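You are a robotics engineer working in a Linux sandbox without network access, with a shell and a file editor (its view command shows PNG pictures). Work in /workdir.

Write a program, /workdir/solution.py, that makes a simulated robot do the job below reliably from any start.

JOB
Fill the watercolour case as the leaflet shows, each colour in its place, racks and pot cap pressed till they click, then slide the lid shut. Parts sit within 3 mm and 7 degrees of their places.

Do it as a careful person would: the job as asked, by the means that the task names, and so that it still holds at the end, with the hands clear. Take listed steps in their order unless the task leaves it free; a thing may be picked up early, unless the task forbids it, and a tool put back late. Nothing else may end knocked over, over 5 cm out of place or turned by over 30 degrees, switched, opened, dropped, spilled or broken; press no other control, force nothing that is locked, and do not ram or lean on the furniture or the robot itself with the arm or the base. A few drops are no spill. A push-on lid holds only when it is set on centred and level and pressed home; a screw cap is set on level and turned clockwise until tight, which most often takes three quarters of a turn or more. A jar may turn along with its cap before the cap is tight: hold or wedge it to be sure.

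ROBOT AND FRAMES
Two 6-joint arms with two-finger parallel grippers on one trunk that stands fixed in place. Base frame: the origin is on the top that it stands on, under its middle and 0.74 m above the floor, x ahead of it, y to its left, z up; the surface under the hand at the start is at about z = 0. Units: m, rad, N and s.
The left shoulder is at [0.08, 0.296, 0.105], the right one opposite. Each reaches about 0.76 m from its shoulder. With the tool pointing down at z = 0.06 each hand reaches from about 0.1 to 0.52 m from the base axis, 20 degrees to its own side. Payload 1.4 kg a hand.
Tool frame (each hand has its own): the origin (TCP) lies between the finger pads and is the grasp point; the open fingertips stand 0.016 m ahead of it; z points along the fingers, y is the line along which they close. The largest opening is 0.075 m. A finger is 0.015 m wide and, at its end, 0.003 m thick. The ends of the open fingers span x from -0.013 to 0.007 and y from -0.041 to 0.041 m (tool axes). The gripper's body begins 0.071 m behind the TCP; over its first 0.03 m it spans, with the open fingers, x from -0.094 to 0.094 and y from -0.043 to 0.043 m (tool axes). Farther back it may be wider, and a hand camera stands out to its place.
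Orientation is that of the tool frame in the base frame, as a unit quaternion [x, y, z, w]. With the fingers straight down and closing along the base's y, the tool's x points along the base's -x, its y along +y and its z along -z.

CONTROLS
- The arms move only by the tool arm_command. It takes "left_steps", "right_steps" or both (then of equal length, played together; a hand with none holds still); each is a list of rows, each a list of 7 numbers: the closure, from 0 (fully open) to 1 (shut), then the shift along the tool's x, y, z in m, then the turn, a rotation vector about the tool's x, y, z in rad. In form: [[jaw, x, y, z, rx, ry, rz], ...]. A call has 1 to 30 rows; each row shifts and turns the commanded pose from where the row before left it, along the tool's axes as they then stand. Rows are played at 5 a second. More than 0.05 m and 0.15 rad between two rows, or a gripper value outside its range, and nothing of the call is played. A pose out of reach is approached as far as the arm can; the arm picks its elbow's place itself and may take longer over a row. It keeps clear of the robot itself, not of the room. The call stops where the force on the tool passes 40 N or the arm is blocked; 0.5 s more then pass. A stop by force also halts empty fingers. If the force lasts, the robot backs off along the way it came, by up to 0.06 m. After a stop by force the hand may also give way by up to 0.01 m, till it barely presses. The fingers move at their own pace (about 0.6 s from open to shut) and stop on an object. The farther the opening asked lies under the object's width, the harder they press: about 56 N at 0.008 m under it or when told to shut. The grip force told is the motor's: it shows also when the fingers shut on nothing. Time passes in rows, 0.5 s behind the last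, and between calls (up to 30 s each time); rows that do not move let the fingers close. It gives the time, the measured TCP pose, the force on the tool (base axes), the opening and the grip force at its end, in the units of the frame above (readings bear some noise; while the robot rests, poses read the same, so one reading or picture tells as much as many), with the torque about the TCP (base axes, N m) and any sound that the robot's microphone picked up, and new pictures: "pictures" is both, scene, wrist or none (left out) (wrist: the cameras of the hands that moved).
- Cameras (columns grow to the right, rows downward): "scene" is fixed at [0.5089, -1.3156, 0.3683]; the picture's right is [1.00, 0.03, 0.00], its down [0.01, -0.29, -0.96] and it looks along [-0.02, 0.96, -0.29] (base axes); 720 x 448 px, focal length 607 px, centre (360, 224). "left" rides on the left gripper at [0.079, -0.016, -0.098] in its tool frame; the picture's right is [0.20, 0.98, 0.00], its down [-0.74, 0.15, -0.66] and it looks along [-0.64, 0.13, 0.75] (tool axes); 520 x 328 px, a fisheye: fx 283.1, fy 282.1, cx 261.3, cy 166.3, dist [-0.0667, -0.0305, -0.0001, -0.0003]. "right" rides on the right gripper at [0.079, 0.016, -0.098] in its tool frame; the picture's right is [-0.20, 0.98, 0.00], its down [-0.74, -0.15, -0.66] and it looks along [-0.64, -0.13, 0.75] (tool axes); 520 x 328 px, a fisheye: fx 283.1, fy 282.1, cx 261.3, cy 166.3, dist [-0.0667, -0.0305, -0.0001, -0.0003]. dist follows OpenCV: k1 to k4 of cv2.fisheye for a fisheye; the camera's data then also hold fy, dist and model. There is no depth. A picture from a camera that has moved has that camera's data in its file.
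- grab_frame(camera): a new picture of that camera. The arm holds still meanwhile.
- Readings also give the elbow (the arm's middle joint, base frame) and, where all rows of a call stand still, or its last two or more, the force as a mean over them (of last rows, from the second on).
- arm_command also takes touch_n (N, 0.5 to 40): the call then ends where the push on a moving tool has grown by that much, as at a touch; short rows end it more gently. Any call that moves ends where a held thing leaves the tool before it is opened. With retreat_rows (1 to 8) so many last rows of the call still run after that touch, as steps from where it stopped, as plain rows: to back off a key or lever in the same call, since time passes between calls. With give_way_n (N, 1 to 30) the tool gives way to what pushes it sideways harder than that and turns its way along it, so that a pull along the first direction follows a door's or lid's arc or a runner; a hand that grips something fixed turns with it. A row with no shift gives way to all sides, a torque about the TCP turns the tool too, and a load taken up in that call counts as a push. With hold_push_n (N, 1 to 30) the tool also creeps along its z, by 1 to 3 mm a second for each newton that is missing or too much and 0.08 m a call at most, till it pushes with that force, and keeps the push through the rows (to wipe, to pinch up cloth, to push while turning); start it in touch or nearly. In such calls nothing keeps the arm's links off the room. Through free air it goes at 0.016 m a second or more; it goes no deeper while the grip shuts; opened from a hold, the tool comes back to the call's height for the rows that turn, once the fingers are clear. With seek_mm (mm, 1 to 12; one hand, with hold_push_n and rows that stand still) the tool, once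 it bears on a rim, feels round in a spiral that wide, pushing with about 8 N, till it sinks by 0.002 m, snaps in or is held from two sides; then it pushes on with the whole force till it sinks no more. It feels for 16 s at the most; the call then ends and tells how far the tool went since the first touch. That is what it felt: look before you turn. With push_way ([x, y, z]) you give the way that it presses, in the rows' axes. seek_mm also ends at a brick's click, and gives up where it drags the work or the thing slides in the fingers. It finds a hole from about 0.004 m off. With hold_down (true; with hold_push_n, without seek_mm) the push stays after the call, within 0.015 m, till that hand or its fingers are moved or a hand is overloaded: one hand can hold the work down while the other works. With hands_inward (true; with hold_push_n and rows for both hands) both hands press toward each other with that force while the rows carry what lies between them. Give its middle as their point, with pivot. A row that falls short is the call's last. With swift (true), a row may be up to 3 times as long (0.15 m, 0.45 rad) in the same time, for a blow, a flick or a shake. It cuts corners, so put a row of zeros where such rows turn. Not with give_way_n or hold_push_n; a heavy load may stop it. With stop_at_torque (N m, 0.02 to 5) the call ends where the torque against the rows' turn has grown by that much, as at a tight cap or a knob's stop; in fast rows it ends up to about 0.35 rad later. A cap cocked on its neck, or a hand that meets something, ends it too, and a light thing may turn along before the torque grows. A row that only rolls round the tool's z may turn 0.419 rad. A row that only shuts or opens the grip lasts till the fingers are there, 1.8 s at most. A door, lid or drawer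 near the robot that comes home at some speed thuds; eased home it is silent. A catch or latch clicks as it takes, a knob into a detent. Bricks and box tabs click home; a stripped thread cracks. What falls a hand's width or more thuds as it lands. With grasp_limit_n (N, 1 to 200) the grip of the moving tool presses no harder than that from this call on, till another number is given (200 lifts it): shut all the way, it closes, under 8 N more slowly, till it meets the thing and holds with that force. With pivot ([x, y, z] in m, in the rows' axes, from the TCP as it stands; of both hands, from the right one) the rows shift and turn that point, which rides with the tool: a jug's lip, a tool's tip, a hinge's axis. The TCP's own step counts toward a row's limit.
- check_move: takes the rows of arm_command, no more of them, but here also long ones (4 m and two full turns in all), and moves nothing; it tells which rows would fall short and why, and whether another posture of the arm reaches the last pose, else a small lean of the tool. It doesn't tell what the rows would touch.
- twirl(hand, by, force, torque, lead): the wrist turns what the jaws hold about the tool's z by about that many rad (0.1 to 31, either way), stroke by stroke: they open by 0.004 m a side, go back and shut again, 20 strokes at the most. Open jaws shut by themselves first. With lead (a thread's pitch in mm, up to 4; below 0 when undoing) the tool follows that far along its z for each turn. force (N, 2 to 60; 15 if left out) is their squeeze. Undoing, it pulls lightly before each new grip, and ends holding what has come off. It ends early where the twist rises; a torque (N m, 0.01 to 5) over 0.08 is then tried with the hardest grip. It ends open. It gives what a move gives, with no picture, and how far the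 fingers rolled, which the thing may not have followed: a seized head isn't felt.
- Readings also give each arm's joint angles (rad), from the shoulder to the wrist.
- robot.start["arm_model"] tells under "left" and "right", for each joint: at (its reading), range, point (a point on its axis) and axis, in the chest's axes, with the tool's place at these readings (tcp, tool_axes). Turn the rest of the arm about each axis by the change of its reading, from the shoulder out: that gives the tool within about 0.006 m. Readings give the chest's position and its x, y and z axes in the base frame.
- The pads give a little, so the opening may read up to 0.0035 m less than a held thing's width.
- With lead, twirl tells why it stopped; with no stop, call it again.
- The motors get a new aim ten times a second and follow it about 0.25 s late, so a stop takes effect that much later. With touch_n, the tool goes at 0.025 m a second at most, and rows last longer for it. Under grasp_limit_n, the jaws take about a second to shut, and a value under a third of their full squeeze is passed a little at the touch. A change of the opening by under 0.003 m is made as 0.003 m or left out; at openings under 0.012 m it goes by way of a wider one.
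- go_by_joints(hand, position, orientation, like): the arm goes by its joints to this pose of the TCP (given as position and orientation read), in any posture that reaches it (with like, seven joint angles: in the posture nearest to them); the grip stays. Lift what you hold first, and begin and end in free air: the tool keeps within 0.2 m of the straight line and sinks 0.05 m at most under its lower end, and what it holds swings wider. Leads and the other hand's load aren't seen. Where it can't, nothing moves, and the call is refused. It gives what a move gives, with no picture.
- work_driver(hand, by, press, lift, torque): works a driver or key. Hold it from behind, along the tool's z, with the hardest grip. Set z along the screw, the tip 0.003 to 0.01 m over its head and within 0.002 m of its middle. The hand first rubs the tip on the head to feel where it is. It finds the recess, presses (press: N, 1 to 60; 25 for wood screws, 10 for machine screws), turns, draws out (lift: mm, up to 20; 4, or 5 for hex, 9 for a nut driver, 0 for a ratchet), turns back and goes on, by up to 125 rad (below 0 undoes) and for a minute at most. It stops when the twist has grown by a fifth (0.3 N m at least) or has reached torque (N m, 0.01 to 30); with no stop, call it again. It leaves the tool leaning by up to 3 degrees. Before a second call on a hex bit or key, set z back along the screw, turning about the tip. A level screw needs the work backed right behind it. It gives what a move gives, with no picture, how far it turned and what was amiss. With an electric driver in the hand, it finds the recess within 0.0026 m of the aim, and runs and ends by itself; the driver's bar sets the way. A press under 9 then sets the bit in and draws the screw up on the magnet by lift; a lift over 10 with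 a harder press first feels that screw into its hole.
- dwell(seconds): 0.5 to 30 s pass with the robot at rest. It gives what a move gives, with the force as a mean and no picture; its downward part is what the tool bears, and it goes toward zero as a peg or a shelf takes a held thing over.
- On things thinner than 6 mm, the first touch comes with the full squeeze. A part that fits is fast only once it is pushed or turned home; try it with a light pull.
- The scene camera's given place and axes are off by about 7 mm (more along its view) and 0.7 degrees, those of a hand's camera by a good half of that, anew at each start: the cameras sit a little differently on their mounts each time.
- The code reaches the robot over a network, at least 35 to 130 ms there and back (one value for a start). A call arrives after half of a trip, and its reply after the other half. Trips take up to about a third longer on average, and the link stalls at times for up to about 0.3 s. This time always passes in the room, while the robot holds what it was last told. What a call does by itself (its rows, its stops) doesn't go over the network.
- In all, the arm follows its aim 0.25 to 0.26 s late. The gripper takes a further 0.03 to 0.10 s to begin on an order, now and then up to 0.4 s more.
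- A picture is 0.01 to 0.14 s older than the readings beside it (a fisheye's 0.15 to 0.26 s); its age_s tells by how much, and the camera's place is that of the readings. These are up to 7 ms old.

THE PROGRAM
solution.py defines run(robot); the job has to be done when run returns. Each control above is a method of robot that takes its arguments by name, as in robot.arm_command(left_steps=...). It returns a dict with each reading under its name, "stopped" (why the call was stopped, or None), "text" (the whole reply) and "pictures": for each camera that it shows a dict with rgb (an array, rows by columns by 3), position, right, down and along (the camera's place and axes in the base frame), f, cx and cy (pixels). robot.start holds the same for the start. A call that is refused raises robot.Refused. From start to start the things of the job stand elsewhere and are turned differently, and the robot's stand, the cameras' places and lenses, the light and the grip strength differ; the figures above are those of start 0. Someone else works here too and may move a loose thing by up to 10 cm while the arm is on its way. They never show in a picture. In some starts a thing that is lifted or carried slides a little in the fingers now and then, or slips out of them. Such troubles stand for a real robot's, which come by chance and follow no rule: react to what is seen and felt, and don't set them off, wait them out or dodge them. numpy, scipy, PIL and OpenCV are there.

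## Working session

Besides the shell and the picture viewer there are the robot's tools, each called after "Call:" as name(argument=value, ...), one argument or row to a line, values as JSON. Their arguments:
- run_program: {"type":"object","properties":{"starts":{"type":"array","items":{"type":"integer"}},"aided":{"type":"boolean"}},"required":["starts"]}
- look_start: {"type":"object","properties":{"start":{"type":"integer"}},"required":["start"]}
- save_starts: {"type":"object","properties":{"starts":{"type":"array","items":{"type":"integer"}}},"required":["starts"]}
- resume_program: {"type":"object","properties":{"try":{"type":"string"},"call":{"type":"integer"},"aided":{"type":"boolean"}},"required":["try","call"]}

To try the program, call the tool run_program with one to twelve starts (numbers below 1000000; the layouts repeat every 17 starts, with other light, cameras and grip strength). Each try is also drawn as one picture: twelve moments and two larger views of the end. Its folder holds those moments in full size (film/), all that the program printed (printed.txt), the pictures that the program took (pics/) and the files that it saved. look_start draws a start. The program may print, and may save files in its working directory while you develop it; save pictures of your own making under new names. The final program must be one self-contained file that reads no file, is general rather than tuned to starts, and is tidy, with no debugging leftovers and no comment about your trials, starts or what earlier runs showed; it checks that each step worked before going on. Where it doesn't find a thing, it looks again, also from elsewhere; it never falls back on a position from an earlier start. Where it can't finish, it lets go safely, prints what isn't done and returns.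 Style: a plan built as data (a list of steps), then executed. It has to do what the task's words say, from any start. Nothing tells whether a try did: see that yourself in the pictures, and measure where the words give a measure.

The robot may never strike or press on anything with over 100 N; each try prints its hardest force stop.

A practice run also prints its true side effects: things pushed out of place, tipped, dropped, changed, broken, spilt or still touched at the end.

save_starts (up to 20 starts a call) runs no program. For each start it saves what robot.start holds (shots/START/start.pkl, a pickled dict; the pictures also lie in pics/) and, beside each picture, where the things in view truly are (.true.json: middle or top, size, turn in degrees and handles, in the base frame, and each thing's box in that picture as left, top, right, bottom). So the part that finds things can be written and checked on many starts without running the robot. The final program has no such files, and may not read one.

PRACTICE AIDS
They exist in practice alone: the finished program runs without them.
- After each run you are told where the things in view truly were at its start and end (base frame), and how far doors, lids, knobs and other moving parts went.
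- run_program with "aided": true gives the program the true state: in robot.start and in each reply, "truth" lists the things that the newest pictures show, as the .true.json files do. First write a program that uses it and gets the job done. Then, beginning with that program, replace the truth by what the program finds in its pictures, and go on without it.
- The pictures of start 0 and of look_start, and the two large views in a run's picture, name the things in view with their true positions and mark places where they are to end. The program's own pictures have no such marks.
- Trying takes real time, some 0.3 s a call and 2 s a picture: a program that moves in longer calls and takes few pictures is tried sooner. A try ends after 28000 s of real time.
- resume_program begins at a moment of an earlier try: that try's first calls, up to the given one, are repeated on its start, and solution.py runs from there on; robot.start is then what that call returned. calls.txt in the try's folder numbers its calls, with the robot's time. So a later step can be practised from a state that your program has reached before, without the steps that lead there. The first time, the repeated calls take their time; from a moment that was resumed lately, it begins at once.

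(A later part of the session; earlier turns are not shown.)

```bash
cd /workdir && python3 - <<'E'
from ed import *
sub('src/l_worker.py','''            off = (apply(inv(seat) @ arm.tool @ arm.hold @ inv(equal), forks) - forks) / MM
            note("lay", np.array(stations[-1]), off.ravel(), truth("brush", step.seat), arm.force)
            return off
''','''            note("lay", np.array(stations[-1]), (apply(inv(seat) @ arm.tool @ arm.hold @ inv(equal), forks) - forks).ravel(), truth("brush", step.seat), arm.force)
            return (apply(inv(seat) @ arm.tool @ arm.hold @ inv(equal), forks) - forks) / MM
''')
sub('src/l_worker.py','"""Whether the pot is meant, and aligned views show its closed end above its seat."""','"""Whether aligned views show a pot in its seat with the closed end up."""')
E
rm -rf bak/19_src; cp -r src bak/19_src; python3 final.py && cp final_solution.py solution.py && python3 - <<'E'
import sys; sys.path.insert(0,'/workdir')
import solution as S, numpy as np
from pv import *
# the pot test, with the final file's own code
import t186
for n,px,z in ((1857,(263,148),.029),(1876,(262,97),.0364),(1879,(264,75),.0364)):
    v=pic('081_start250',n)
    g=np.c_[(*combinations(around(.8,.001),around(.8,.001)),)]; g=np.c_[g,0*g[:,0]+z]; g=g[norm(g-v.eye)<.3]
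    T=t186.refit(v,pose(g[norm(v.project(g)-px).argmin()]-.024*UP),.004).T
    no=lambda p,e:np.zeros(len(p),bool)
    print(n,S.openness(v,S.POT_KIND,T,no),S.way_up(v,S.POT_KIND,T,no)[2,2])
V,_=views_of('079_start228'); w=loadck('079_start228','s18')
for c in (1225,1242,1245):
    v=V[c]; T=[T for k,T,_ in v.e['parts'] if k=='pot'][0]
    print(c,S.openness(v,S.POT_KIND,T,w.room.behind_walls))
E
```

```text
unused globals []
unused in rack_wire {'eye'}
unused methods []
unread attrs set()
3270 lines; longest 140 ; over 140: 0
[]
1857 0.0 -0.9999999889097942
1876 0.04500111796404353 -0.9999830027688226
1879 0.0 -0.9999999955501278
1225 1.0
1242 1.0
1245 1.0
```

Call:
run_program(
  starts=[252,253,254,255,256,257,258,259,260,261],
)

```text
start 252: the program ran to its end; ended at 1214 s after 702 calls; force stops 0; side effects: none; picture: runs/083_start252/film.png
truly, at the start (base frame, m): watercolour case middle [0.273, -0.245, 0.026], turned -16.0 degrees; paint pan middle [0.267, -0.037, 0.013], turned 38.0 degrees; paint pan middle [0.497, -0.071, 0.013], turned -32.0 degrees; paint pan middle [0.373, 0.124, 0.013], turned 2.0 degrees; paint pan middle [0.439, 0.17, 0.01], turned -91.0 degrees; paint pan middle [0.079, 0.079, 0.007], turned -9.0 degrees; paint pan middle [0.321, -0.087, 0.013], turned 30.0 degrees; paint pan middle [0.325, 0.169, 0.011], turned 11.0 degrees; mixing well middle [0.15, -0.616, 0.009], turned 53.0 degrees; mixing well middle [0.104, -0.534, 0.009], turned -87.0 degrees; rinsing pot middle [0.249, -0.533, 0.018], turned 110.0 degrees; travel brush middle [0.311, -0.583, 0.018], turned -90.0 degrees; sliding lid middle [0.49, -0.653, 0.023], turned 179.0 degrees; pan rack middle [0.49, 0.016, 0.011], turned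 45.0 degrees; pan rack middle [0.356, 0.064, 0.011], turned 180.0 degrees; pot cap middle [0.153, -0.452, 0.005], turned 58.0 degrees
truly, at the end (base frame, m): watercolour case middle [0.266, -0.254, 0.026], turned -94.0 degrees; paint pan middle [0.296, -0.189, 0.021], turned 86.0 degrees; paint pan middle [0.295, -0.213, 0.021], turned -94.0 degrees; paint pan middle [0.293, -0.237, 0.021], turned 86.0 degrees; paint pan middle [0.292, -0.261, 0.021], turned 86.0 degrees; paint pan middle [0.246, -0.162, 0.021], turned 86.0 degrees; paint pan middle [0.245, -0.186, 0.021], turned -93.0 degrees; paint pan middle [0.243, -0.21, 0.021], turned -94.0 degrees; paint pan middle [0.241, -0.234, 0.021], turned 86.0 degrees; paint pan middle [0.24, -0.258, 0.021], turned 86.0 degrees; mixing well middle [0.232, -0.316, 0.021], turned -94.0 degrees; travel brush middle [0.269, -0.213, 0.031], turned -94.0 degrees; sliding lid middle [0.265, -0.257, 0.053], turned 86.0 degrees; pan rack middle [0.243, -0.21, 0.015], turned -94.0 degrees; pan rack middle [0.295, -0.214, 0.015], turned 86.0 degrees; pot cap middle [0.288, -0.339, 0.035], turned -25.0 degrees
blue pan: the pan is not where it was
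The case is filled and shut.

start 253: the program ran to its end; ended at 1556 s after 843 calls; force stops 0; side effects: none; picture: runs/083_start253/film.png
truly, at the start (base frame, m): watercolour case middle [0.427, -0.301, 0.026], turned 67.0 degrees; paint pan middle [0.185, -0.189, 0.013], turned -172.0 degrees; paint pan middle [0.378, -0.092, 0.013], turned 148.0 degrees; paint pan middle [0.024, -0.084, 0.01], turned 15.0 degrees; paint pan middle [0.35, -0.137, 0.013], turned 18.0 degrees; paint pan middle [0.125, -0.253, 0.007], turned 76.0 degrees; paint pan middle [0.249, -0.068, 0.013], turned 154.0 degrees; paint pan middle [0.122, -0.181, 0.013], turned 162.0 degrees; paint pan middle [0.362, 0.018, 0.011], turned 142.0 degrees; paint pan middle [0.267, -0.2, 0.013], turned -28.0 degrees; paint pan middle [0.172, -0.066, 0.013], turned -3.0 degrees; mixing well middle [0.436, -0.719, 0.009], turned -132.0 degrees; mixing well middle [0.603, -0.687, 0.012], turned 79.0 degrees; rinsing pot middle [0.464, -0.63, 0.012], turned 143.0 degrees; travel brush middle [0.621, -0.54, 0.018], turned -45.0 degrees; sliding lid middle [0.793, -0.474, 0.024], turned 16.0 degrees
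truly, at the end (base frame, m): watercolour case middle [0.429, -0.693, 0.026], turned 135.0 degrees; paint pan middle [0.475, -0.775, 0.021], turned -44.0 degrees; paint pan middle [0.458, -0.758, 0.021], turned -44.0 degrees; paint pan middle [0.44, -0.741, 0.021], turned -44.0 degrees; paint pan middle [0.424, -0.724, 0.021], turned 136.0 degrees; paint pan middle [0.406, -0.707, 0.021], turned 135.0 degrees; paint pan middle [0.512, -0.738, 0.021], turned -45.0 degrees; paint pan middle [0.494, -0.72, 0.021], turned 136.0 degrees; paint pan middle [0.477, -0.704, 0.021], turned 135.0 degrees; paint pan middle [0.46, -0.687, 0.021], turned -45.0 degrees; paint pan middle [0.443, -0.67, 0.021], turned -44.0 degrees; mixing well middle [0.405, -0.626, 0.021], turned 100.0 degrees; mixing well middle [0.378, -0.6, 0.021], turned 180.0 degrees; rinsing pot middle [0.351, -0.654, 0.024], turned -126.0 degrees; travel brush middle [0.459, -0.721, 0.031], turned 135.0 degrees; sliding lid middle [0.426, -0.69, 0.053], turned -45.0 degrees
outer well: the well is not where it was
The case is filled and shut.

start 254: the program ran to its end; ended at 1830 s after 1014 calls; force stops 0; side effects: none; picture: runs/083_start254/film.png
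truly, at the start (base frame, m): watercolour case middle [0.316, -0.392, 0.026], turned 50.0 degrees; paint pan middle [0.174, -0.298, 0.007], turned -163.0 degrees; paint pan middle [0.268, 0.035, 0.013], turned -88.0 degrees; paint pan middle [0.134, -0.03, 0.013], turned -45.0 degrees; paint pan middle [0.12, -0.11, 0.013], turned 121.0 degrees; paint pan middle [0.246, 0.137, 0.007], turned -131.0 degrees; paint pan middle [0.064, -0.153, 0.007], turned 44.0 degrees; paint pan middle [0.221, -0.116, 0.013], turned 57.0 degrees; paint pan middle [0.16, -0.197, 0.013], turned 66.0 degrees; paint pan middle [0.34, -0.163, 0.012], turned -176.0 degrees; mixing well middle [0.705, -0.644, 0.012], turned 60.0 degrees; mixing well middle [0.583, -0.551, 0.015], turned -174.0 degrees; rinsing pot middle [0.505, -0.584, 0.016], turned 42.0 degrees; travel brush middle [0.622, -0.533, 0.018], turned -46.0 degrees; sliding lid middle [0.7, -0.457, 0.025], turned -46.0 degrees; pan rack middle [0.363, -0.045, 0.011], turned 145.0 degrees
truly, at the end (base frame, m): watercolour case middle [0.428, -0.688, 0.026], turned 131.0 degrees; paint pan middle [0.467, -0.774, 0.021], turned 131.0 degrees; paint pan middle [0.451, -0.755, 0.021], turned -49.0 degrees; paint pan middle [0.435, -0.737, 0.021], turned -49.0 degrees; paint pan middle [0.419, -0.719, 0.021], turned -49.0 degrees; paint pan middle [0.403, -0.701, 0.021], turned 131.0 degrees; paint pan middle [0.507, -0.739, 0.021], turned -48.0 degrees; paint pan middle [0.491, -0.722, 0.021], turned -48.0 degrees; paint pan middle [0.474, -0.703, 0.021], turned 132.0 degrees; paint pan middle [0.458, -0.685, 0.021], turned 131.0 degrees; paint pan middle [0.443, -0.667, 0.021], turned -48.0 degrees; mixing well middle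 [0.383, -0.592, 0.021], turned 143.0 degrees; mixing well middle [0.408, -0.62, 0.021], turned -6.0 degrees; rinsing pot middle [0.353, -0.644, 0.024], turned -85.0 degrees; travel brush middle [0.455, -0.72, 0.031], turned 132.0 degrees; sliding lid middle [0.425, -0.685, 0.053], turned -49.0 degrees
teal pan: the right arm was held up: stopped in row 6 (right hand): the held thing left the tool; the commanded pose is now the measured one
pot: the pot is not where it was
pot: the pot was not gripped
The case is filled and shut.

start 255: the program ran to its end; ended at 2522 s after 1533 calls; force stops 0; side effects: none; picture: runs/083_start255/film.png
truly, at the start (base frame, m): watercolour case middle [0.394, -0.317, 0.026], turned 71.0 degrees; paint pan middle [0.171, -0.229, 0.013], turned 55.0 degrees; paint pan middle [0.207, -0.104, 0.013], turned -45.0 degrees; paint pan middle [0.051, -0.128, 0.012], turned -8.0 degrees; paint pan middle [0.194, -0.061, 0.013], turned 137.0 degrees; paint pan middle [0.209, -0.199, 0.013], turned -113.0 degrees; paint pan middle [0.206, 0.014, 0.013], turned 133.0 degrees; paint pan middle [0.161, -0.294, 0.007], turned -25.0 degrees; paint pan middle [0.255, 0.076, 0.013], turned 75.0 degrees; paint pan middle [0.109, -0.178, 0.013], turned -159.0 degrees; paint pan middle [0.156, -0.003, 0.013], turned -171.0 degrees; mixing well middle [0.504, -0.503, 0.015], turned -45.0 degrees; mixing well middle [0.708, -0.622, 0.015], turned 32.0 degrees; rinsing pot middle [0.52, -0.76, 0.012], turned -139.0 degrees; travel brush middle [0.621, -0.54, 0.018], turned -45.0 degrees; sliding lid middle [0.698, -0.462, 0.025], turned -45.0 degrees
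truly, at the end (base frame, m): watercolour case middle [0.544, -0.836, 0.026], turned 131.0 degrees; paint pan middle [0.583, -0.922, 0.021], turned 131.0 degrees; paint pan middle [0.568, -0.904, 0.021], turned -49.0 degrees; paint pan middle [0.552, -0.886, 0.021], turned -49.0 degrees; paint pan middle [0.536, -0.867, 0.021], turned 130.0 degrees; paint pan middle [0.52, -0.848, 0.021], turned 131.0 degrees; paint pan middle [0.623, -0.888, 0.021], turned 131.0 degrees; paint pan middle [0.608, -0.87, 0.021], turned -49.0 degrees; paint pan middle [0.592, -0.852, 0.021], turned 131.0 degrees; paint pan middle [0.575, -0.833, 0.021], turned -50.0 degrees; paint pan middle [0.56, -0.815, 0.021], turned 131.0 degrees; mixing well middle [0.525, -0.768, 0.021], turned -4.0 degrees; mixing well middle [0.5, -0.739, 0.021], turned -65.0 degrees; rinsing pot middle [0.469, -0.791, 0.024], turned -34.0 degrees; travel brush middle [0.614, -0.919, 0.05], turned -47.0 degrees; sliding lid middle [0.521, -0.809, 0.053], turned -50.0 degrees
shut the lid: the lid would not shut
shut the lid: the lid was not gripped
shut the lid: the lid is out of reach
shut the lid: the lid is out of reach
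shut the lid: the case is not where it was
shut the lid: the lid is out of reach
shut the lid: the lid is out of reach
shut the lid: the lid is out of reach
shut the lid: the lid is out of reach
shut the lid: the case is not where it was
shut the lid: the lid is out of reach
shut the lid: the lid is out of reach
Not done: shut the lid, put the board back, take the hands away

start 256: the program ran to its end; ended at 1979 s after 1114 calls; force stops 0; side effects: none; picture: runs/083_start256/film.png
truly, at the start (base frame, m): watercolour case middle [0.386, -0.365, 0.026], turned 29.0 degrees; paint pan middle [0.141, -0.054, 0.013], turned 134.0 degrees; paint pan middle [0.401, -0.018, 0.011], turned 112.0 degrees; paint pan middle [0.174, -0.086, 0.013], turned -141.0 degrees; paint pan middle [0.384, -0.127, 0.01], turned 61.0 degrees; paint pan middle [0.11, -0.178, 0.013], turned -142.0 degrees; paint pan middle [0.319, 0.061, 0.01], turned 45.0 degrees; paint pan middle [0.245, 0.094, 0.013], turned -80.0 degrees; paint pan middle [0.116, -0.361, 0.007], turned -34.0 degrees; paint pan middle [0.338, -0.147, 0.013], turned -176.0 degrees; mixing well middle [0.441, -0.592, 0.009], turned -121.0 degrees; mixing well middle [0.703, -0.658, 0.012], turned 138.0 degrees; rinsing pot middle [0.454, -0.706, 0.012], turned 125.0 degrees; travel brush middle [0.621, -0.54, 0.018], turned -45.0 degrees; sliding lid middle [0.741, -0.525, 0.025], turned 136.0 degrees; pan rack middle [0.308, -0.004, 0.011], turned -45.0 degrees
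truly, at the end (base frame, m): watercolour case middle [0.443, -0.696, 0.026], turned 132.0 degrees; paint pan middle [0.484, -0.781, 0.021], turned -48.0 degrees; paint pan middle [0.468, -0.763, 0.021], turned -48.0 degrees; paint pan middle [0.452, -0.745, 0.021], turned -48.0 degrees; paint pan middle [0.436, -0.727, 0.021], turned 133.0 degrees; paint pan middle [0.42, -0.708, 0.021], turned -48.0 degrees; paint pan middle [0.523, -0.745, 0.021], turned 133.0 degrees; paint pan middle [0.506, -0.727, 0.021], turned -47.0 degrees; paint pan middle [0.49, -0.709, 0.021], turned -48.0 degrees; paint pan middle [0.475, -0.692, 0.021], turned 132.0 degrees; paint pan middle [0.459, -0.674, 0.021], turned -48.0 degrees; mixing well middle [0.423, -0.628, 0.021], turned -35.0 degrees; mixing well middle [0.397, -0.6, 0.021], turned -125.0 degrees; rinsing pot middle [0.367, -0.653, 0.024], turned 116.0 degrees; travel brush middle [0.471, -0.726, 0.031], turned 132.0 degrees; sliding lid middle [0.441, -0.693, 0.053], turned 132.0 degrees
orange pan: the right arm was held up: stopped in row 5 (right hand): the held thing left the tool; the commanded pose is now the measured one
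pot: the right arm was held up: stopped in row 9 (right hand): the held thing left the tool; the commanded pose is now the measured one
The case is filled and shut.

start 257: the program ran to its end; ended at 1451 s after 806 calls; force stops 0; side effects: none; picture: runs/083_start257/film.png
truly, at the start (base frame, m): watercolour case middle [0.264, -0.086, 0.026], turned -180.0 degrees; paint pan middle [0.278, 0.137, 0.013], turned 71.0 degrees; paint pan middle [0.41, 0.34, 0.013], turned -19.0 degrees; paint pan middle [0.219, 0.355, 0.013], turned -133.0 degrees; paint pan middle [0.425, 0.141, 0.013], turned 63.0 degrees; paint pan middle [0.356, 0.354, 0.013], turned 121.0 degrees; paint pan middle [0.269, 0.277, 0.013], turned 174.0 degrees; paint pan middle [0.476, 0.14, 0.013], turned -114.0 degrees; paint pan middle [0.345, 0.133, 0.013], turned 158.0 degrees; mixing well middle [0.195, -0.247, 0.013], turned 144.0 degrees; mixing well middle [0.253, -0.366, 0.015], turned -131.0 degrees; rinsing pot middle [0.164, -0.354, 0.012], turned -179.0 degrees; travel brush middle [0.307, -0.371, 0.018], turned -90.0 degrees; sliding lid middle [0.417, -0.37, 0.025], turned -90.0 degrees; pan rack middle [0.498, 0.283, 0.011], turned -51.0 degrees; pan rack middle [0.385, 0.236, 0.011], turned -91.0 degrees
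truly, at the end (base frame, m): watercolour case middle [0.385, -0.062, 0.026], turned 114.0 degrees; paint pan middle [0.397, -0.155, 0.021], turned -66.0 degrees; paint pan middle [0.388, -0.133, 0.021], turned -66.0 degrees; paint pan middle [0.378, -0.111, 0.021], turned -66.0 degrees; paint pan middle [0.369, -0.089, 0.021], turned 114.0 degrees; paint pan middle [0.359, -0.068, 0.021], turned 114.0 degrees; paint pan middle [0.445, -0.134, 0.021], turned 114.0 degrees; paint pan middle [0.435, -0.112, 0.021], turned 114.0 degrees; paint pan middle [0.425, -0.09, 0.021], turned 114.0 degrees; paint pan middle [0.416, -0.068, 0.021], turned 114.0 degrees; paint pan middle [0.406, -0.046, 0.021], turned 114.0 degrees; mixing well middle [0.386, 0.008, 0.021], turned -20.0 degrees; mixing well middle [0.37, 0.043, 0.021], turned 179.0 degrees; travel brush middle [0.402, -0.1, 0.031], turned 114.0 degrees; sliding lid middle [0.383, -0.059, 0.053], turned 114.0 degrees; pan rack middle [0.426, -0.09, 0.015], turned -66.0 degrees
click the cool rack: there was no click
brown pan: the pan is not where it was
The case is filled and shut.

start 258: the program ran to its end; ended at 1643 s after 919 calls; force stops 0; side effects: none; picture: runs/083_start258/film.png
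truly, at the start (base frame, m): watercolour case middle [0.377, -0.387, 0.026], turned 80.0 degrees; paint pan middle [0.122, -0.066, 0.013], turned -157.0 degrees; paint pan middle [0.231, 0.055, 0.013], turned 62.0 degrees; paint pan middle [0.156, -0.324, 0.007], turned -60.0 degrees; paint pan middle [0.357, 0.009, 0.011], turned 31.0 degrees; paint pan middle [0.023, -0.109, 0.011], turned -95.0 degrees; paint pan middle [0.34, -0.156, 0.013], turned 108.0 degrees; paint pan middle [0.156, -0.245, 0.012], turned 139.0 degrees; paint pan middle [0.111, -0.003, 0.007], turned -48.0 degrees; paint pan middle [0.192, -0.273, 0.013], turned 91.0 degrees; paint pan middle [0.385, -0.114, 0.013], turned -3.0 degrees; mixing well middle [0.575, -0.668, 0.009], turned -138.0 degrees; mixing well middle [0.558, -0.551, 0.015], turned -45.0 degrees; rinsing pot middle [0.466, -0.706, 0.012], turned 101.0 degrees; travel brush middle [0.629, -0.543, 0.018], turned -45.0 degrees; sliding lid middle [0.773, -0.526, 0.023], turned -52.0 degrees
truly, at the end (base frame, m): watercolour case middle [0.432, -0.68, 0.026], turned 135.0 degrees; paint pan middle [0.478, -0.762, 0.021], turned -45.0 degrees; paint pan middle [0.461, -0.745, 0.021], turned -45.0 degrees; paint pan middle [0.444, -0.728, 0.021], turned -45.0 degrees; paint pan middle [0.426, -0.711, 0.021], turned -45.0 degrees; paint pan middle [0.41, -0.694, 0.021], turned 135.0 degrees; paint pan middle [0.514, -0.725, 0.021], turned 135.0 degrees; paint pan middle [0.497, -0.708, 0.021], turned 135.0 degrees; paint pan middle [0.48, -0.691, 0.021], turned -45.0 degrees; paint pan middle [0.464, -0.674, 0.021], turned 135.0 degrees; paint pan middle [0.447, -0.657, 0.021], turned -45.0 degrees; mixing well middle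 [0.382, -0.586, 0.021], turned 175.0 degrees; mixing well middle [0.409, -0.613, 0.021], turned 116.0 degrees; rinsing pot middle [0.355, -0.641, 0.024], turned -173.0 degrees; travel brush middle [0.462, -0.709, 0.031], turned 135.0 degrees; sliding lid middle [0.43, -0.678, 0.053], turned -45.0 degrees
pink pan: the pan is not where it was
brown pan: the pan is not where it was
black pan: the pan is not where it was
The case is filled and shut.

start 259: the program ran to its end; ended at 1805 s after 961 calls; force stops 0; side effects: none; picture: runs/083_start259/film.png
truly, at the start (base frame, m): watercolour case middle [0.37, -0.366, 0.026], turned -62.0 degrees; paint pan middle [0.113, -0.042, 0.013], turned -13.0 degrees; paint pan middle [0.268, 0.104, 0.012], turned 152.0 degrees; paint pan middle [0.18, 0.004, 0.013], turned 41.0 degrees; paint pan middle [0.176, -0.262, 0.011], turned -175.0 degrees; paint pan middle [0.224, 0.066, 0.013], turned -121.0 degrees; paint pan middle [0.107, -0.115, 0.013], turned -57.0 degrees; paint pan middle [0.199, -0.103, 0.013], turned 35.0 degrees; paint pan middle [0.146, -0.071, 0.013], turned -72.0 degrees; paint pan middle [0.235, -0.134, 0.013], turned -174.0 degrees; mixing well middle [0.54, -0.551, 0.015], turned 135.0 degrees; mixing well middle [0.608, -0.612, 0.015], turned 54.0 degrees; rinsing pot middle [0.51, -0.763, 0.012], turned 55.0 degrees; travel brush middle [0.638, -0.549, 0.018], turned -44.0 degrees; sliding lid middle [0.715, -0.47, 0.025], turned -44.0 degrees; pan rack middle [0.388, -0.078, 0.011], turned 137.0 degrees
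truly, at the end (base frame, m): watercolour case middle [0.439, -0.679, 0.026], turned 137.0 degrees; paint pan middle [0.487, -0.759, 0.021], turned 137.0 degrees; paint pan middle [0.469, -0.743, 0.021], turned 137.0 degrees; paint pan middle [0.451, -0.726, 0.021], turned -43.0 degrees; paint pan middle [0.434, -0.71, 0.021], turned 137.0 degrees; paint pan middle [0.416, -0.693, 0.021], turned 137.0 degrees; paint pan middle [0.522, -0.721, 0.021], turned -43.0 degrees; paint pan middle [0.505, -0.704, 0.021], turned -43.0 degrees; paint pan middle [0.487, -0.688, 0.021], turned 137.0 degrees; paint pan middle [0.469, -0.671, 0.021], turned -43.0 degrees; paint pan middle [0.452, -0.655, 0.021], turned -43.0 degrees; mixing well middle [0.412, -0.613, 0.021], turned -11.0 degrees; mixing well middle [0.384, -0.587, 0.021], turned -141.0 degrees; rinsing pot middle [0.358, -0.642, 0.024], turned -42.0 degrees; travel brush middle [0.467, -0.706, 0.031], turned 137.0 degrees; sliding lid middle [0.435, -0.677, 0.053], turned -43.0 degrees
red pan: the pan was not gripped
The case is filled and shut.

start 260: the program ran to its end; ended at 198 s after 74 calls; force stops 0; side effects: none; picture: runs/083_start260/film.png
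truly, at the start (base frame, m): watercolour case middle [0.364, -0.369, 0.026], turned 24.0 degrees; paint pan middle [0.146, -0.105, 0.013], turned 72.0 degrees; paint pan middle [0.327, -0.131, 0.013], turned -11.0 degrees; paint pan middle [0.204, -0.167, 0.013], turned -70.0 degrees; paint pan middle [0.134, -0.03, 0.013], turned -45.0 degrees; paint pan middle [0.148, -0.224, 0.012], turned 137.0 degrees; paint pan middle [0.284, -0.054, 0.013], turned 167.0 degrees; paint pan middle [0.1, -0.176, 0.012], turned 138.0 degrees; paint pan middle [0.17, -0.067, 0.013], turned -45.0 degrees; paint pan middle [0.147, -0.334, 0.007], turned 7.0 degrees; paint pan middle [0.398, -0.053, 0.013], turned -90.0 degrees; mixing well middle [0.504, -0.503, 0.015], turned -45.0 degrees; mixing well middle [0.66, -0.642, 0.015], turned 73.0 degrees; rinsing pot middle [0.538, -0.623, 0.016], turned 24.0 degrees; travel brush middle [0.621, -0.54, 0.018], turned -45.0 degrees; sliding lid middle [0.698, -0.462, 0.025], turned -45.0 degrees
truly, at the end (base frame, m): watercolour case middle [0.364, -0.369, 0.026], turned 24.0 degrees; paint pan middle [0.146, -0.105, 0.013], turned 72.0 degrees; paint pan middle [0.327, -0.131, 0.013], turned -11.0 degrees; paint pan middle [0.204, -0.167, 0.013], turned -70.0 degrees; paint pan middle [0.134, -0.03, 0.013], turned -45.0 degrees; paint pan middle [0.148, -0.224, 0.012], turned 137.0 degrees; paint pan middle [0.284, -0.054, 0.013], turned 167.0 degrees; paint pan middle [0.1, -0.176, 0.012], turned 138.0 degrees; paint pan middle [0.17, -0.067, 0.013], turned -45.0 degrees; paint pan middle [0.147, -0.334, 0.007], turned 7.0 degrees; paint pan middle [0.398, -0.053, 0.013], turned -90.0 degrees; mixing well middle [0.504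, -0.503, 0.015], turned -45.0 degrees; mixing well middle [0.66, -0.642, 0.015], turned 73.0 degrees; rinsing pot middle [0.538, -0.623, 0.016], turned 24.0 degrees; travel brush middle [0.621, -0.54, 0.018], turned -45.0 degrees; sliding lid middle [0.698, -0.462, 0.025], turned -45.0 degrees
look over the bench: the left arm has no free way
look over the bench: the left arm has no free way
look over the bench: the left arm has no free way
look over the bench: the left arm has no free way
look over the bench: the left arm has no free way
look over the bench: the left arm has no free way
look over the bench: the left arm has no free way
look over the bench: the left arm has no free way
look over the bench: the left arm has no free way
look over the bench: the left arm has no free way
look over the bench: the left arm has no free way
look over the bench: the left arm has no free way
Not done: look over the bench, warm rack, click the warm rack, cool rack, click the cool rack, yellow pan, orange pan, red pan, pink pan, purple pan, blue pan, teal pan, green pan, brown pan, black pan, inner well, outer well, pot, pot cap, click the pot cap, brush, lid, shut the lid, put the board back, take the hands away

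start 261: the program ran to its end; ended at 1961 s after 1060 calls; force stops 0; side effects: none; picture: runs/083_start261/film.png
truly, at the start (base frame, m): watercolour case middle [0.45, -0.28, 0.026], turned -175.0 degrees; paint pan middle [0.131, -0.342, 0.007], turned -170.0 degrees; paint pan middle [0.197, 0.037, 0.013], turned -148.0 degrees; paint pan middle [0.269, -0.216, 0.013], turned -97.0 degrees; paint pan middle [0.124, -0.006, 0.013], turned -175.0 degrees; paint pan middle [0.028, -0.093, 0.012], turned -78.0 degrees; paint pan middle [0.414, -0.049, 0.013], turned -2.0 degrees; paint pan middle [0.187, -0.115, 0.013], turned -118.0 degrees; paint pan middle [0.374, 0.011, 0.007], turned -142.0 degrees; paint pan middle [0.121, -0.135, 0.013], turned 62.0 degrees; paint pan middle [0.302, -0.144, 0.013], turned 115.0 degrees; mixing well middle [0.408, -0.587, 0.009], turned 26.0 degrees; mixing well middle [0.591, -0.576, 0.015], turned -85.0 degrees; rinsing pot middle [0.523, -0.612, 0.016], turned 175.0 degrees; travel brush middle [0.621, -0.54, 0.018], turned -45.0 degrees; sliding lid middle [0.698, -0.462, 0.025], turned -45.0 degrees
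truly, at the end (base frame, m): watercolour case middle [0.418, -0.677, 0.026], turned 130.0 degrees; paint pan middle [0.457, -0.763, 0.021], turned 131.0 degrees; paint pan middle [0.442, -0.744, 0.021], turned 131.0 degrees; paint pan middle [0.426, -0.726, 0.021], turned 131.0 degrees; paint pan middle [0.41, -0.708, 0.021], turned -49.0 degrees; paint pan middle [0.394, -0.69, 0.021], turned 131.0 degrees; paint pan middle [0.497, -0.729, 0.021], turned -50.0 degrees; paint pan middle [0.481, -0.711, 0.021], turned 130.0 degrees; paint pan middle [0.466, -0.692, 0.021], turned 130.0 degrees; paint pan middle [0.45, -0.674, 0.021], turned -49.0 degrees; paint pan middle [0.434, -0.656, 0.021], turned -50.0 degrees; mixing well middle [0.399, -0.609, 0.021], turned 159.0 degrees; mixing well middle [0.375, -0.579, 0.021], turned -105.0 degrees; rinsing pot middle [0.343, -0.632, 0.024], turned -86.0 degrees; travel brush middle [0.445, -0.709, 0.031], turned 131.0 degrees; sliding lid middle [0.416, -0.675, 0.053], turned -50.0 degrees
warm rack: the rack is not where it was
pot cap: the cap is not where it was
pot cap: the cap is not where it was
put the board back: the hand did not get to the board
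The case is filled and shut.
```

```bash
cd /workdir; head -c 1500 runs/083_start260/calls.txt; echo; ls runs/083_start260/pics | head -8; ls runs/083_start255/pics | grep png | wc -l; grep -c "" runs/083_start255/calls.txt; cat src/d_arm.py | sed -n 20,88p
```

```text
1 0.1 s grab_frame
2 0.9 s go_by_joints
3 1.7 s go_by_joints
4 3.0 s go_by_joints
5 10.0 s arm_command
6 11.7 s arm_command
7 12.6 s go_by_joints
8 17.3 s go_by_joints
9 21.4 s grab_frame
10 22.2 s go_by_joints
11 23.0 s go_by_joints
12 24.3 s go_by_joints
13 29.1 s go_by_joints
14 34.0 s go_by_joints
15 38.0 s grab_frame
16 38.9 s go_by_joints
17 39.7 s go_by_joints
18 41.0 s go_by_joints
19 45.6 s go_by_joints
20 50.5 s go_by_joints
21 54.8 s grab_frame
22 55.6 s go_by_joints
23 56.4 s go_by_joints
24 57.7 s go_by_joints
25 62.5 s go_by_joints
26 67.4 s go_by_joints
27 71.7 s grab_frame
28 72.6 s go_by_joints
29 73.3 s go_by_joints
30 74.6 s go_by_joints
31 79.1 s go_by_joints
32 83.8 s go_by_joints
33 87.6 s grab_frame
34 88.4 s go_by_joints
35 89.2 s go_by_joints
36 90.5 s go_by_joints
37 95.3 s go_by_joints
38 100.3 s go_by_joints
39 104.4 s grab_frame
40 105.2 s go_by_joints
41 106.0 s go_by_joints
42 107.3 s go_by_joints
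43 112.3 s go_by_joints
44 117.0 s go_by_joints
45 121.2 s grab_frame
46 122.1 s go_by_joints
47 122.8 s go_by_joints
48 124.1 s go_by_joints
49 128.8 s go_by_joints
50 133.5 s go_by_joints
51 137.6 s grab_frame
52 138.4 s go_by_joints
53 139.2 s go_by_joints
54 140.5 s go_by_joints
55 145.1 s go_by_joints
56 149.9 s go_by_joints
57 153.8 s grab_frame
58 154.7 s go_by_joints
59 155.5 s go_by_joints
60 156.7 s go_by_joints
61 161.3 s go_by_joints
62 166.1 s go_by_joints
63 170.1 s grab_frame
64 170.9 s go_by_joints
65 171.7 s go_by_joints
66 173.0 s go_
000_left.json
000_left.png
000_right.json
000_right.png
000_scene.json
000_scene.png
001_scene.json
001_scene.png
408
1533


class Arm:
    """An arm with what is known of its errors. Joint angles are the links' true ones unless named motor or aim."""

    def __init__(self, robot, name):
        self.robot, self.name, self.side = robot, name, 1 if name == "left" else -1
        points = robot.start["arm_model"][name]["point"]
        self.root = np.round(robot.start["chest position"], 2) * (1, 1, 0) + (*points[0][:2], robot.start["chest position"][2])
        self.nominal_root, self.errors = self.root, np.zeros(len(ERROR_DOUBT))
        self.motor, self.way = None, np.zeros(6)
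        self.clicks, self.pops = 0, 0   # how many parts it heard click home, and pop out
        self.read(robot.start)
        self.nominal_mount = inv(forward(self.root, self.motor)) @ View(robot.start["pictures"][name]).T
        self.aim, self.synced = self.motor.copy(), False
        self.rub, self.stops = np.ones(6), np.full(6, 2)    # each joint's friction over the usual, and from how many stops
        self.opening = self.gap
        self.held = self.hold = None    # the part in the fingers, and its pose in the tool frame
        self.grasp = None               # how it was taken
        self.gain = np.ones(3)          # the camera's white balance
        self.probe = View(robot.start["pictures"][name])    # to try out what a picture would show
        self.probe.T = self.mount
        self.probe.blocked |= self.probe.cover([np.vstack(finger_hulls(gap)[:4]) for gap in (0, FULL_GAP)] + finger_hulls(0)[4:], 4)
        self.probe.blocked[:12] = self.probe.blocked[-12:] = True

    def read(self, reply):
        j, s = reply[self.name + "_joint angles"], self.side
        motor = np.array([-s * j[0], j[1], j[3], j[4], s * (j[5] - np.pi / 2), s * j[6]])
        position = forward(self.nominal_root, motor)[:3, 3]
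        J = jacobian(self.nominal_root, motor, position)[:3]
        motor += J.T @ np.linalg.solve(J @ J.T + 0.02 * np.eye(3), reply[self.name + "_position"] - position)
        if self.motor is not None:
            self.way = np.clip(self.way + (motor - self.motor) / np.maximum(PLAY, 0.002), -1, 1)
        self.motor, self.gap = motor, reply[self.name + "_finger_gap"]
        self.listen(reply)

    def listen(self, reply):
        heard = reply.get("heard") or ""
        self.clicks, self.pops = self.clicks + heard.count("snap"), self.pops + heard.count("pop")
        return reply

    def bend(self, q):
        """True minus motor angles, without the play."""
        bend = np.zeros(np.shape(q)) + self.errors[OFFSETS]
        bend[..., 1:4] += self.errors[SAG] * levers(q)
        return bend

    def correct(self, step):
        """Add a step to the errors, and place the arm's root to suit them."""
        self.errors = self.errors + step
        read, bent = forward(self.root, np.array([MIDWAY, MIDWAY + self.bend(MIDWAY)]))[:, :3, 3]
        self.root = self.nominal_root + read - bent + self.errors[ROOT]

    def joints(self, motor, way):
        return motor + self.bend(motor) - PLAY * way

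    @property
    def q(self):
        return self.joints(self.motor, self.way)

    @property
    def tool(self):
        return forward(self.root, self.q)

    @property
    def mount(self):
        return nudge(self.nominal_mount, self.errors[MOUNT])

    @property
```

Call:
save_starts(
  starts=[260],
)

```text
shots/260: start.pkl, pics/000_scene.true.json, pics/000_right.true.json, pics/000_left.true.json
```

View /workdir/runs/083_start255/film.png

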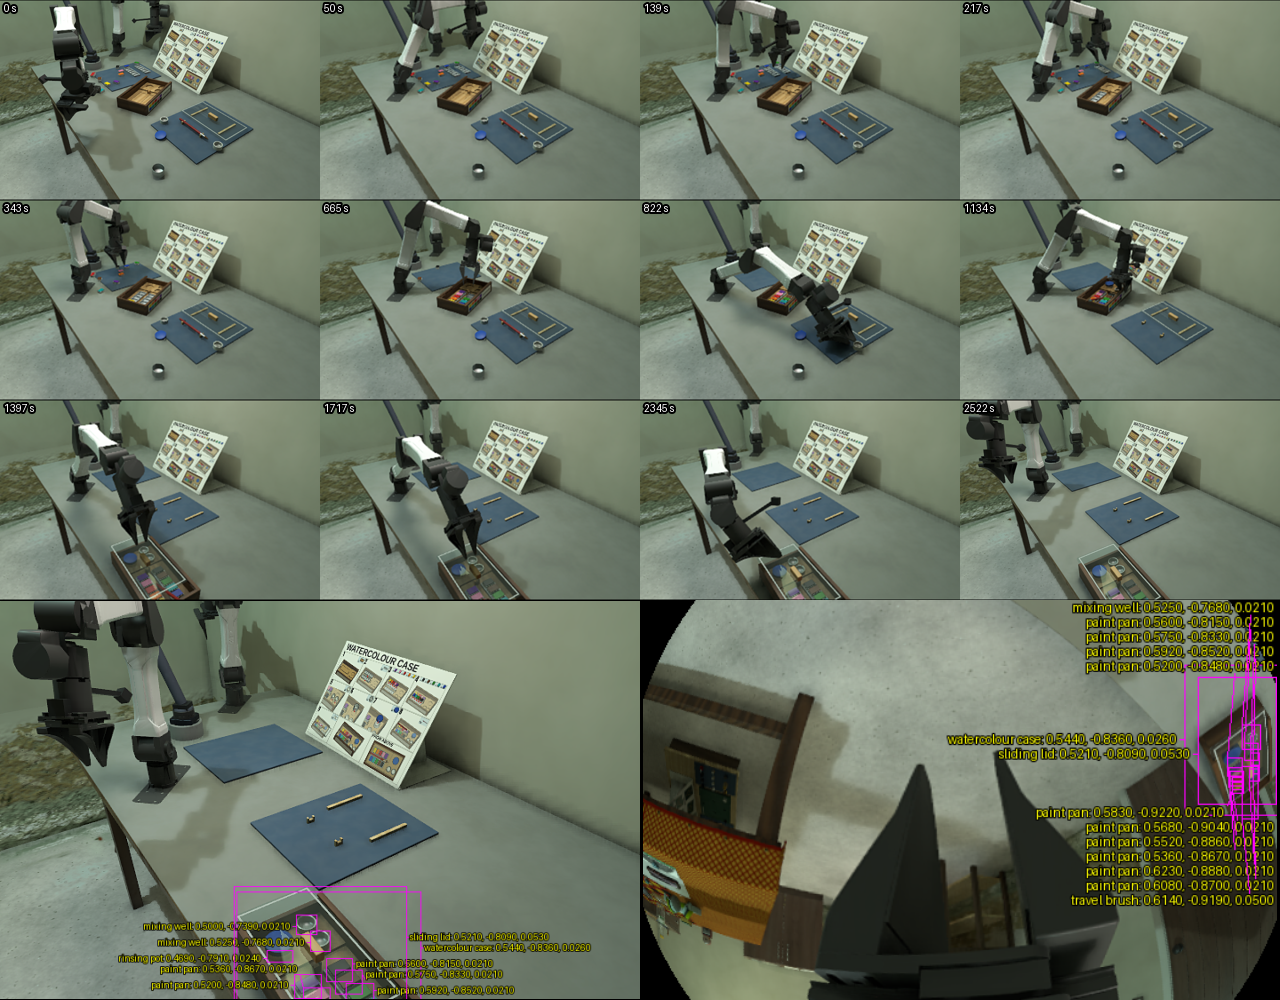

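```bash
cd /workdir && awk '$2>1090 && $2<1100 || $2>1230 && $2<1236' runs/083_start255/calls.txt | awk '{printf "%s:%s ",$1,$2}'; python3 sh.py 083_start255 790 880 4 .75 1
```

```text
609:1090.6 610:1091.7 611:1093.5 612:1097.0 613:1097.8 682:1231.9 683:1232.0 684:1233.8 685:1235.0 [794, 797, 799, 807, 810, 812, 820, 823, 825, 834, 837, 839, 848, 851, 854, 857, 860, 863, 866, 869, 872, 877, 879]
```

View /workdir/pics/a.png

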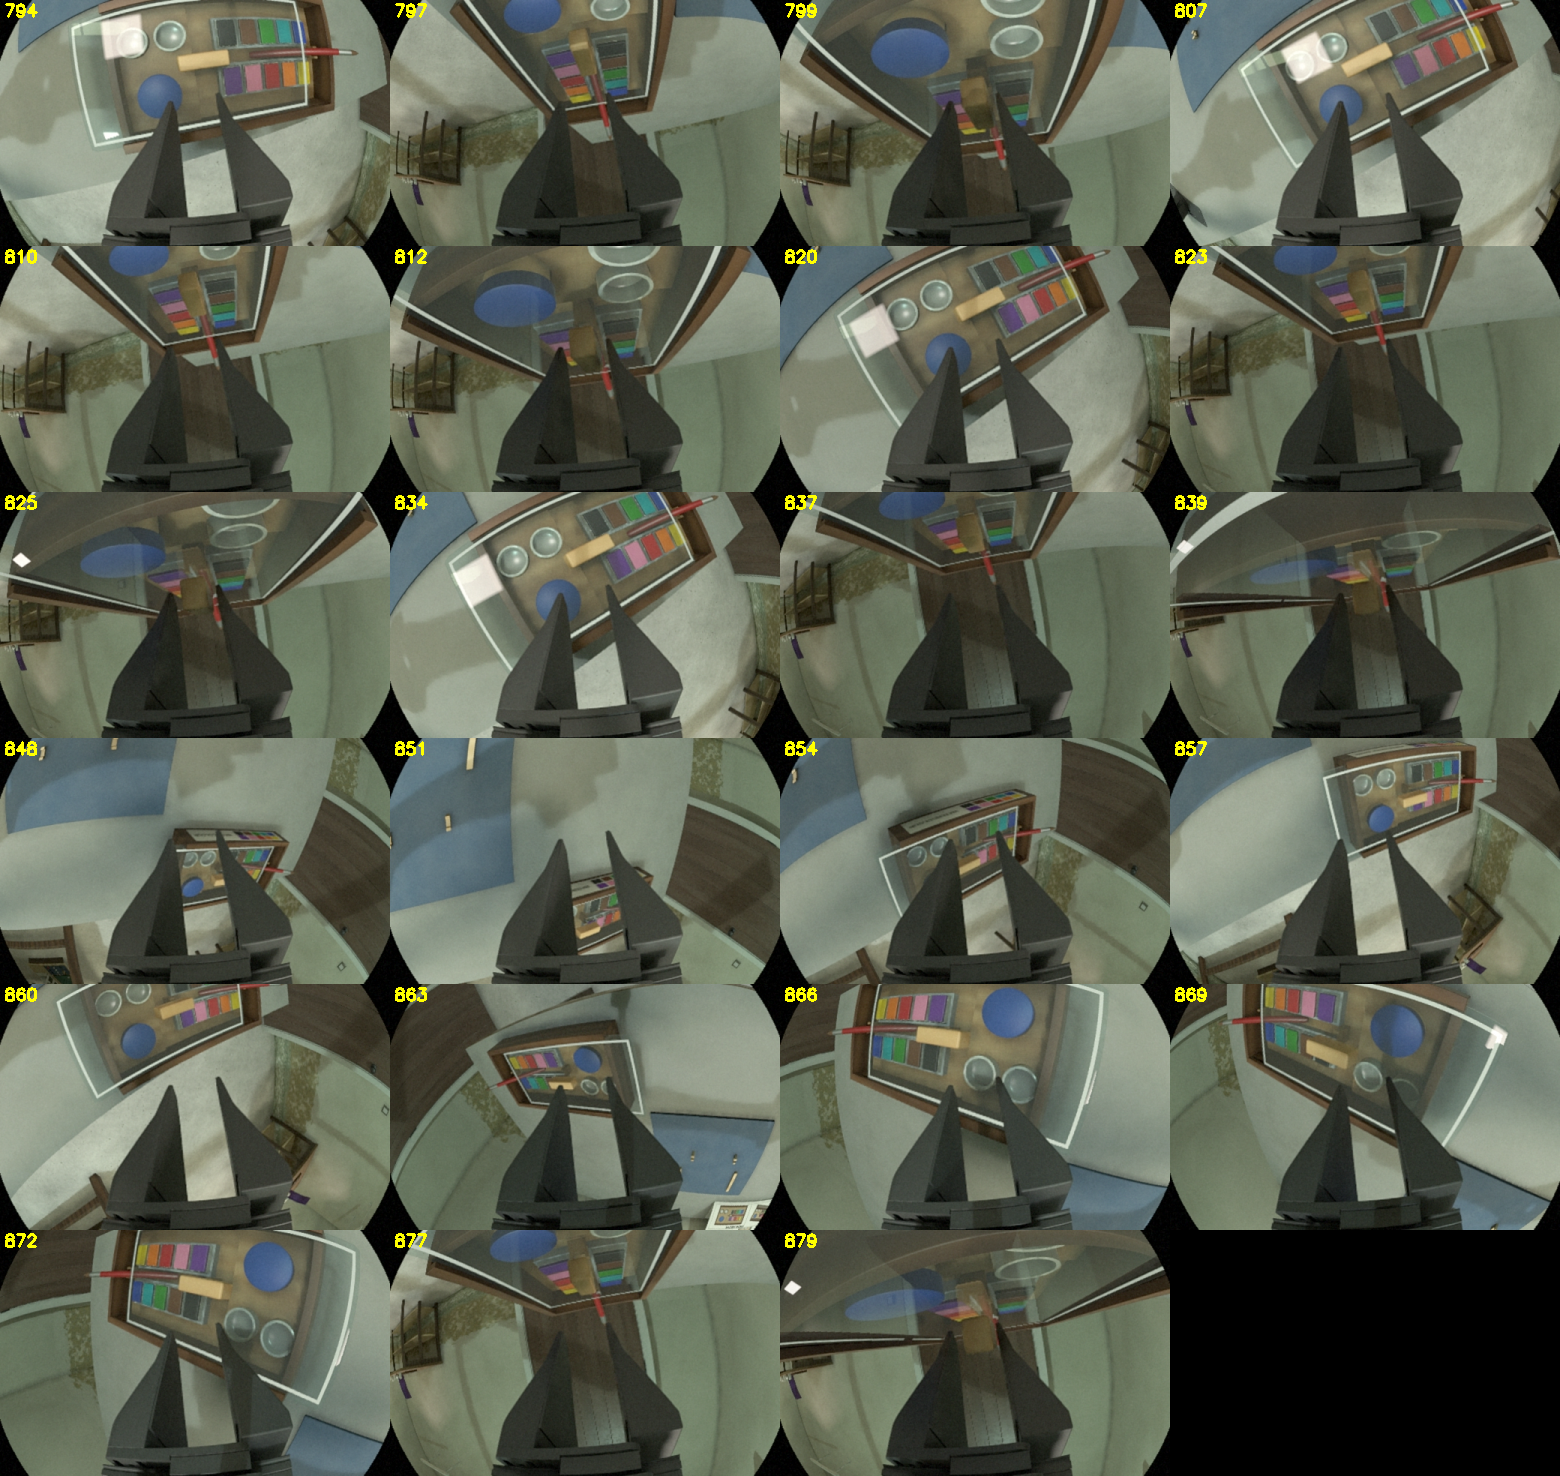

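```bash
cd /workdir && python3 sh.py 083_start255 606 668 3 1 1; sed -n 300,312p src/b_vision.py
```

```text
[607, 613, 620, 623, 627, 630, 638, 645, 648, 652, 662]
    """The outline of the handle, ferrule and hair; the origin lies on the axis, x runs to the tip."""
    side = BRUSH_RADIUS * unit(np.cross(eye, (1, 0, 0)))
    top = BRUSH_RADIUS * unit(eye * (0, 1, 1))
    butt, neck, end, tip = np.outer([BRUSH_BUTT + BRUSH_RADIUS, BRUSH_NECK, BRUSH_FERRULE, BRUSH_TIP - 3], (1, 0, 0))
    away = BRUSH_RADIUS * unit(np.cross(eye - MM * butt, side))
    return np.vstack([edge(butt - side, neck - side, PAINTED), edge(neck + side, butt + side, PAINTED),
                      edge(neck + top - 0.5 * side, neck + top + 0.5 * side, PAINTED, 0.7),
                      edge(butt + away + 0.25 * side, butt + away - 0.25 * side, PAINTED, 0.6),
                      edge(neck - side, end - side), edge(end + side, neck + side),
                      edge(end - side, tip - 0.2 * side, ANY, 2.5), edge(tip + 0.2 * side, end + side, ANY, 2.5)])


LID, LID_BAND, HANDLE = (123.5, 68.5, 3.6), (119.3, 61.2), (21.4, 7, 21)
```

View /workdir/pics/a.png

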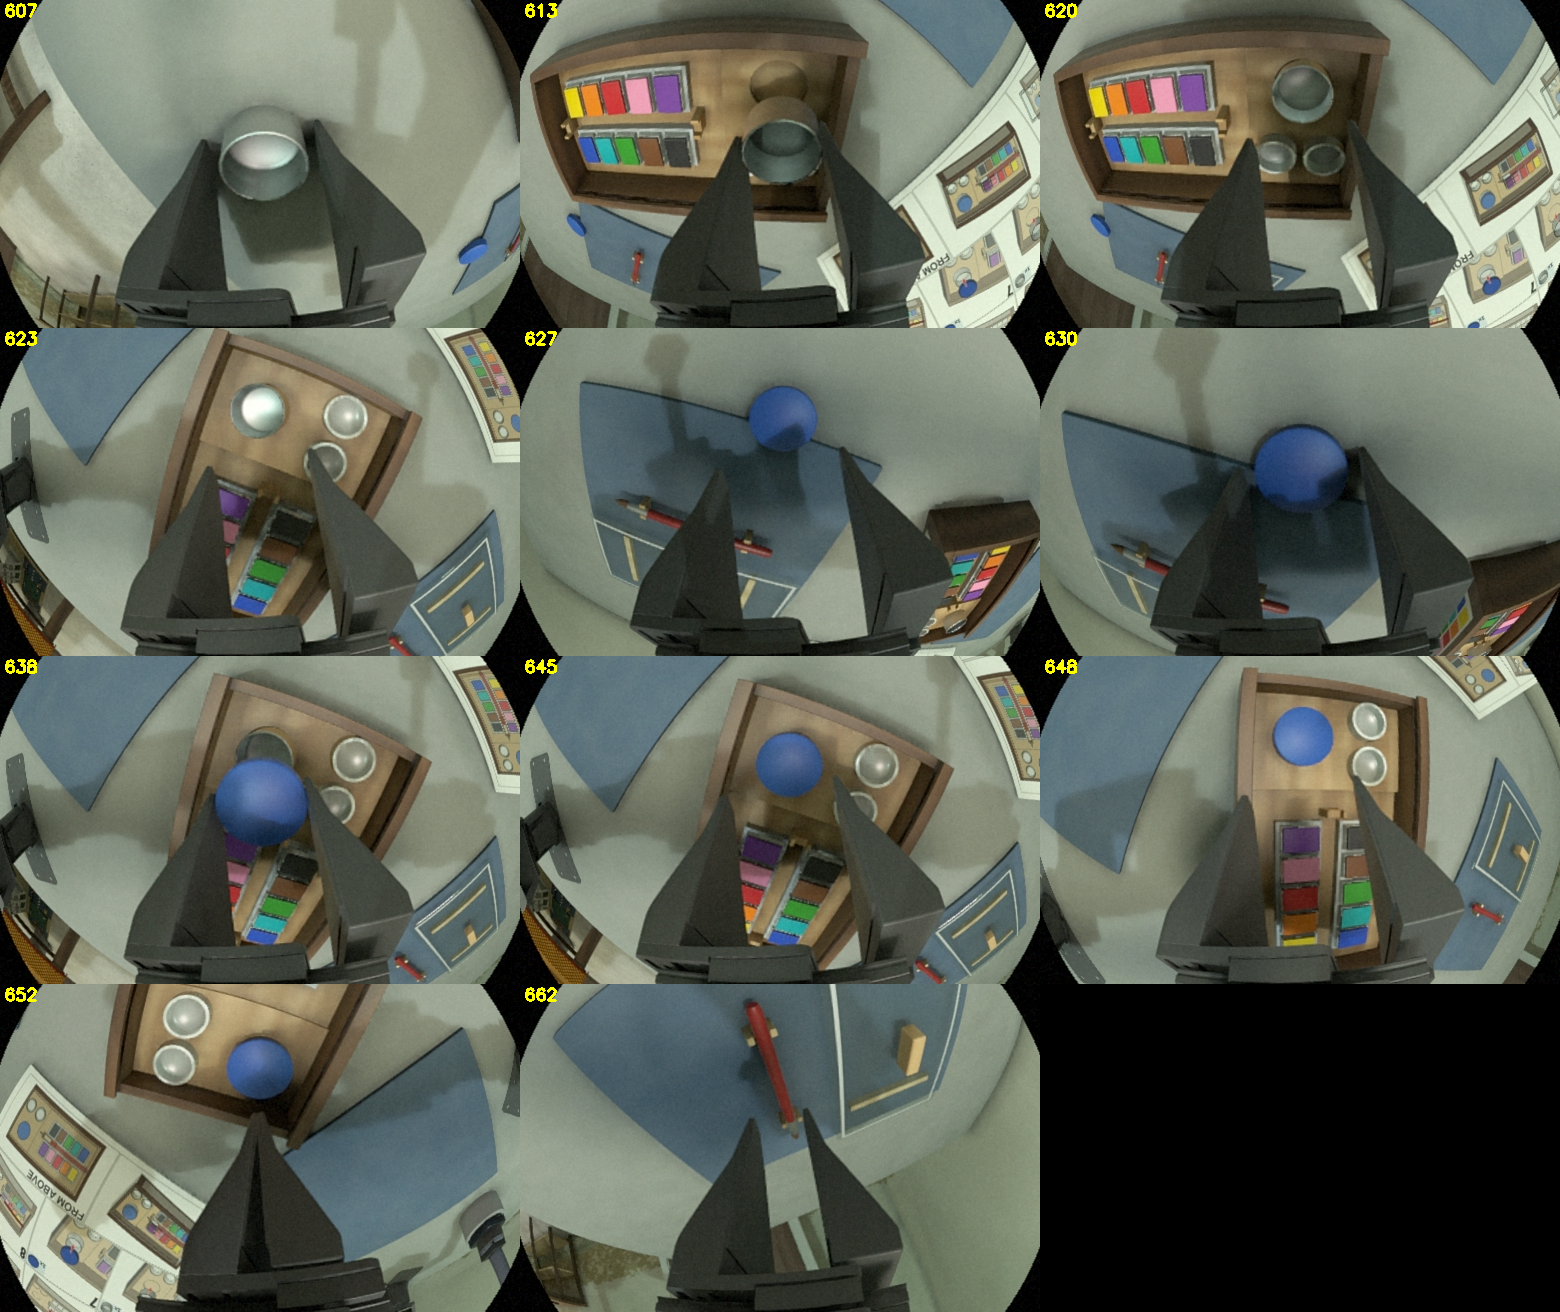

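```bash
cd /workdir && python3 sh.py 083_start255 660 700 3 1 1; ls runs/083_start255/pics | grep png | head -30 | tr '\n' ' '
```

```text
[662, 671, 673, 680, 683, 686, 689, 699]
000_left.png 000_right.png 000_scene.png 001_scene.png 015_right.png 018_right.png 022_right.png 025_right.png 029_right.png 032_right.png 036_right.png 039_right.png 043_right.png 047_right.png 050_right.png 056_right.png 059_right.png 065_right.png 069_right.png 073_right.png 076_right.png 080_right.png 083_right.png 087_right.png 095_right.png 098_right.png 1002_right.png 1005_right.png 1009_right.png 1012_right.png 
```

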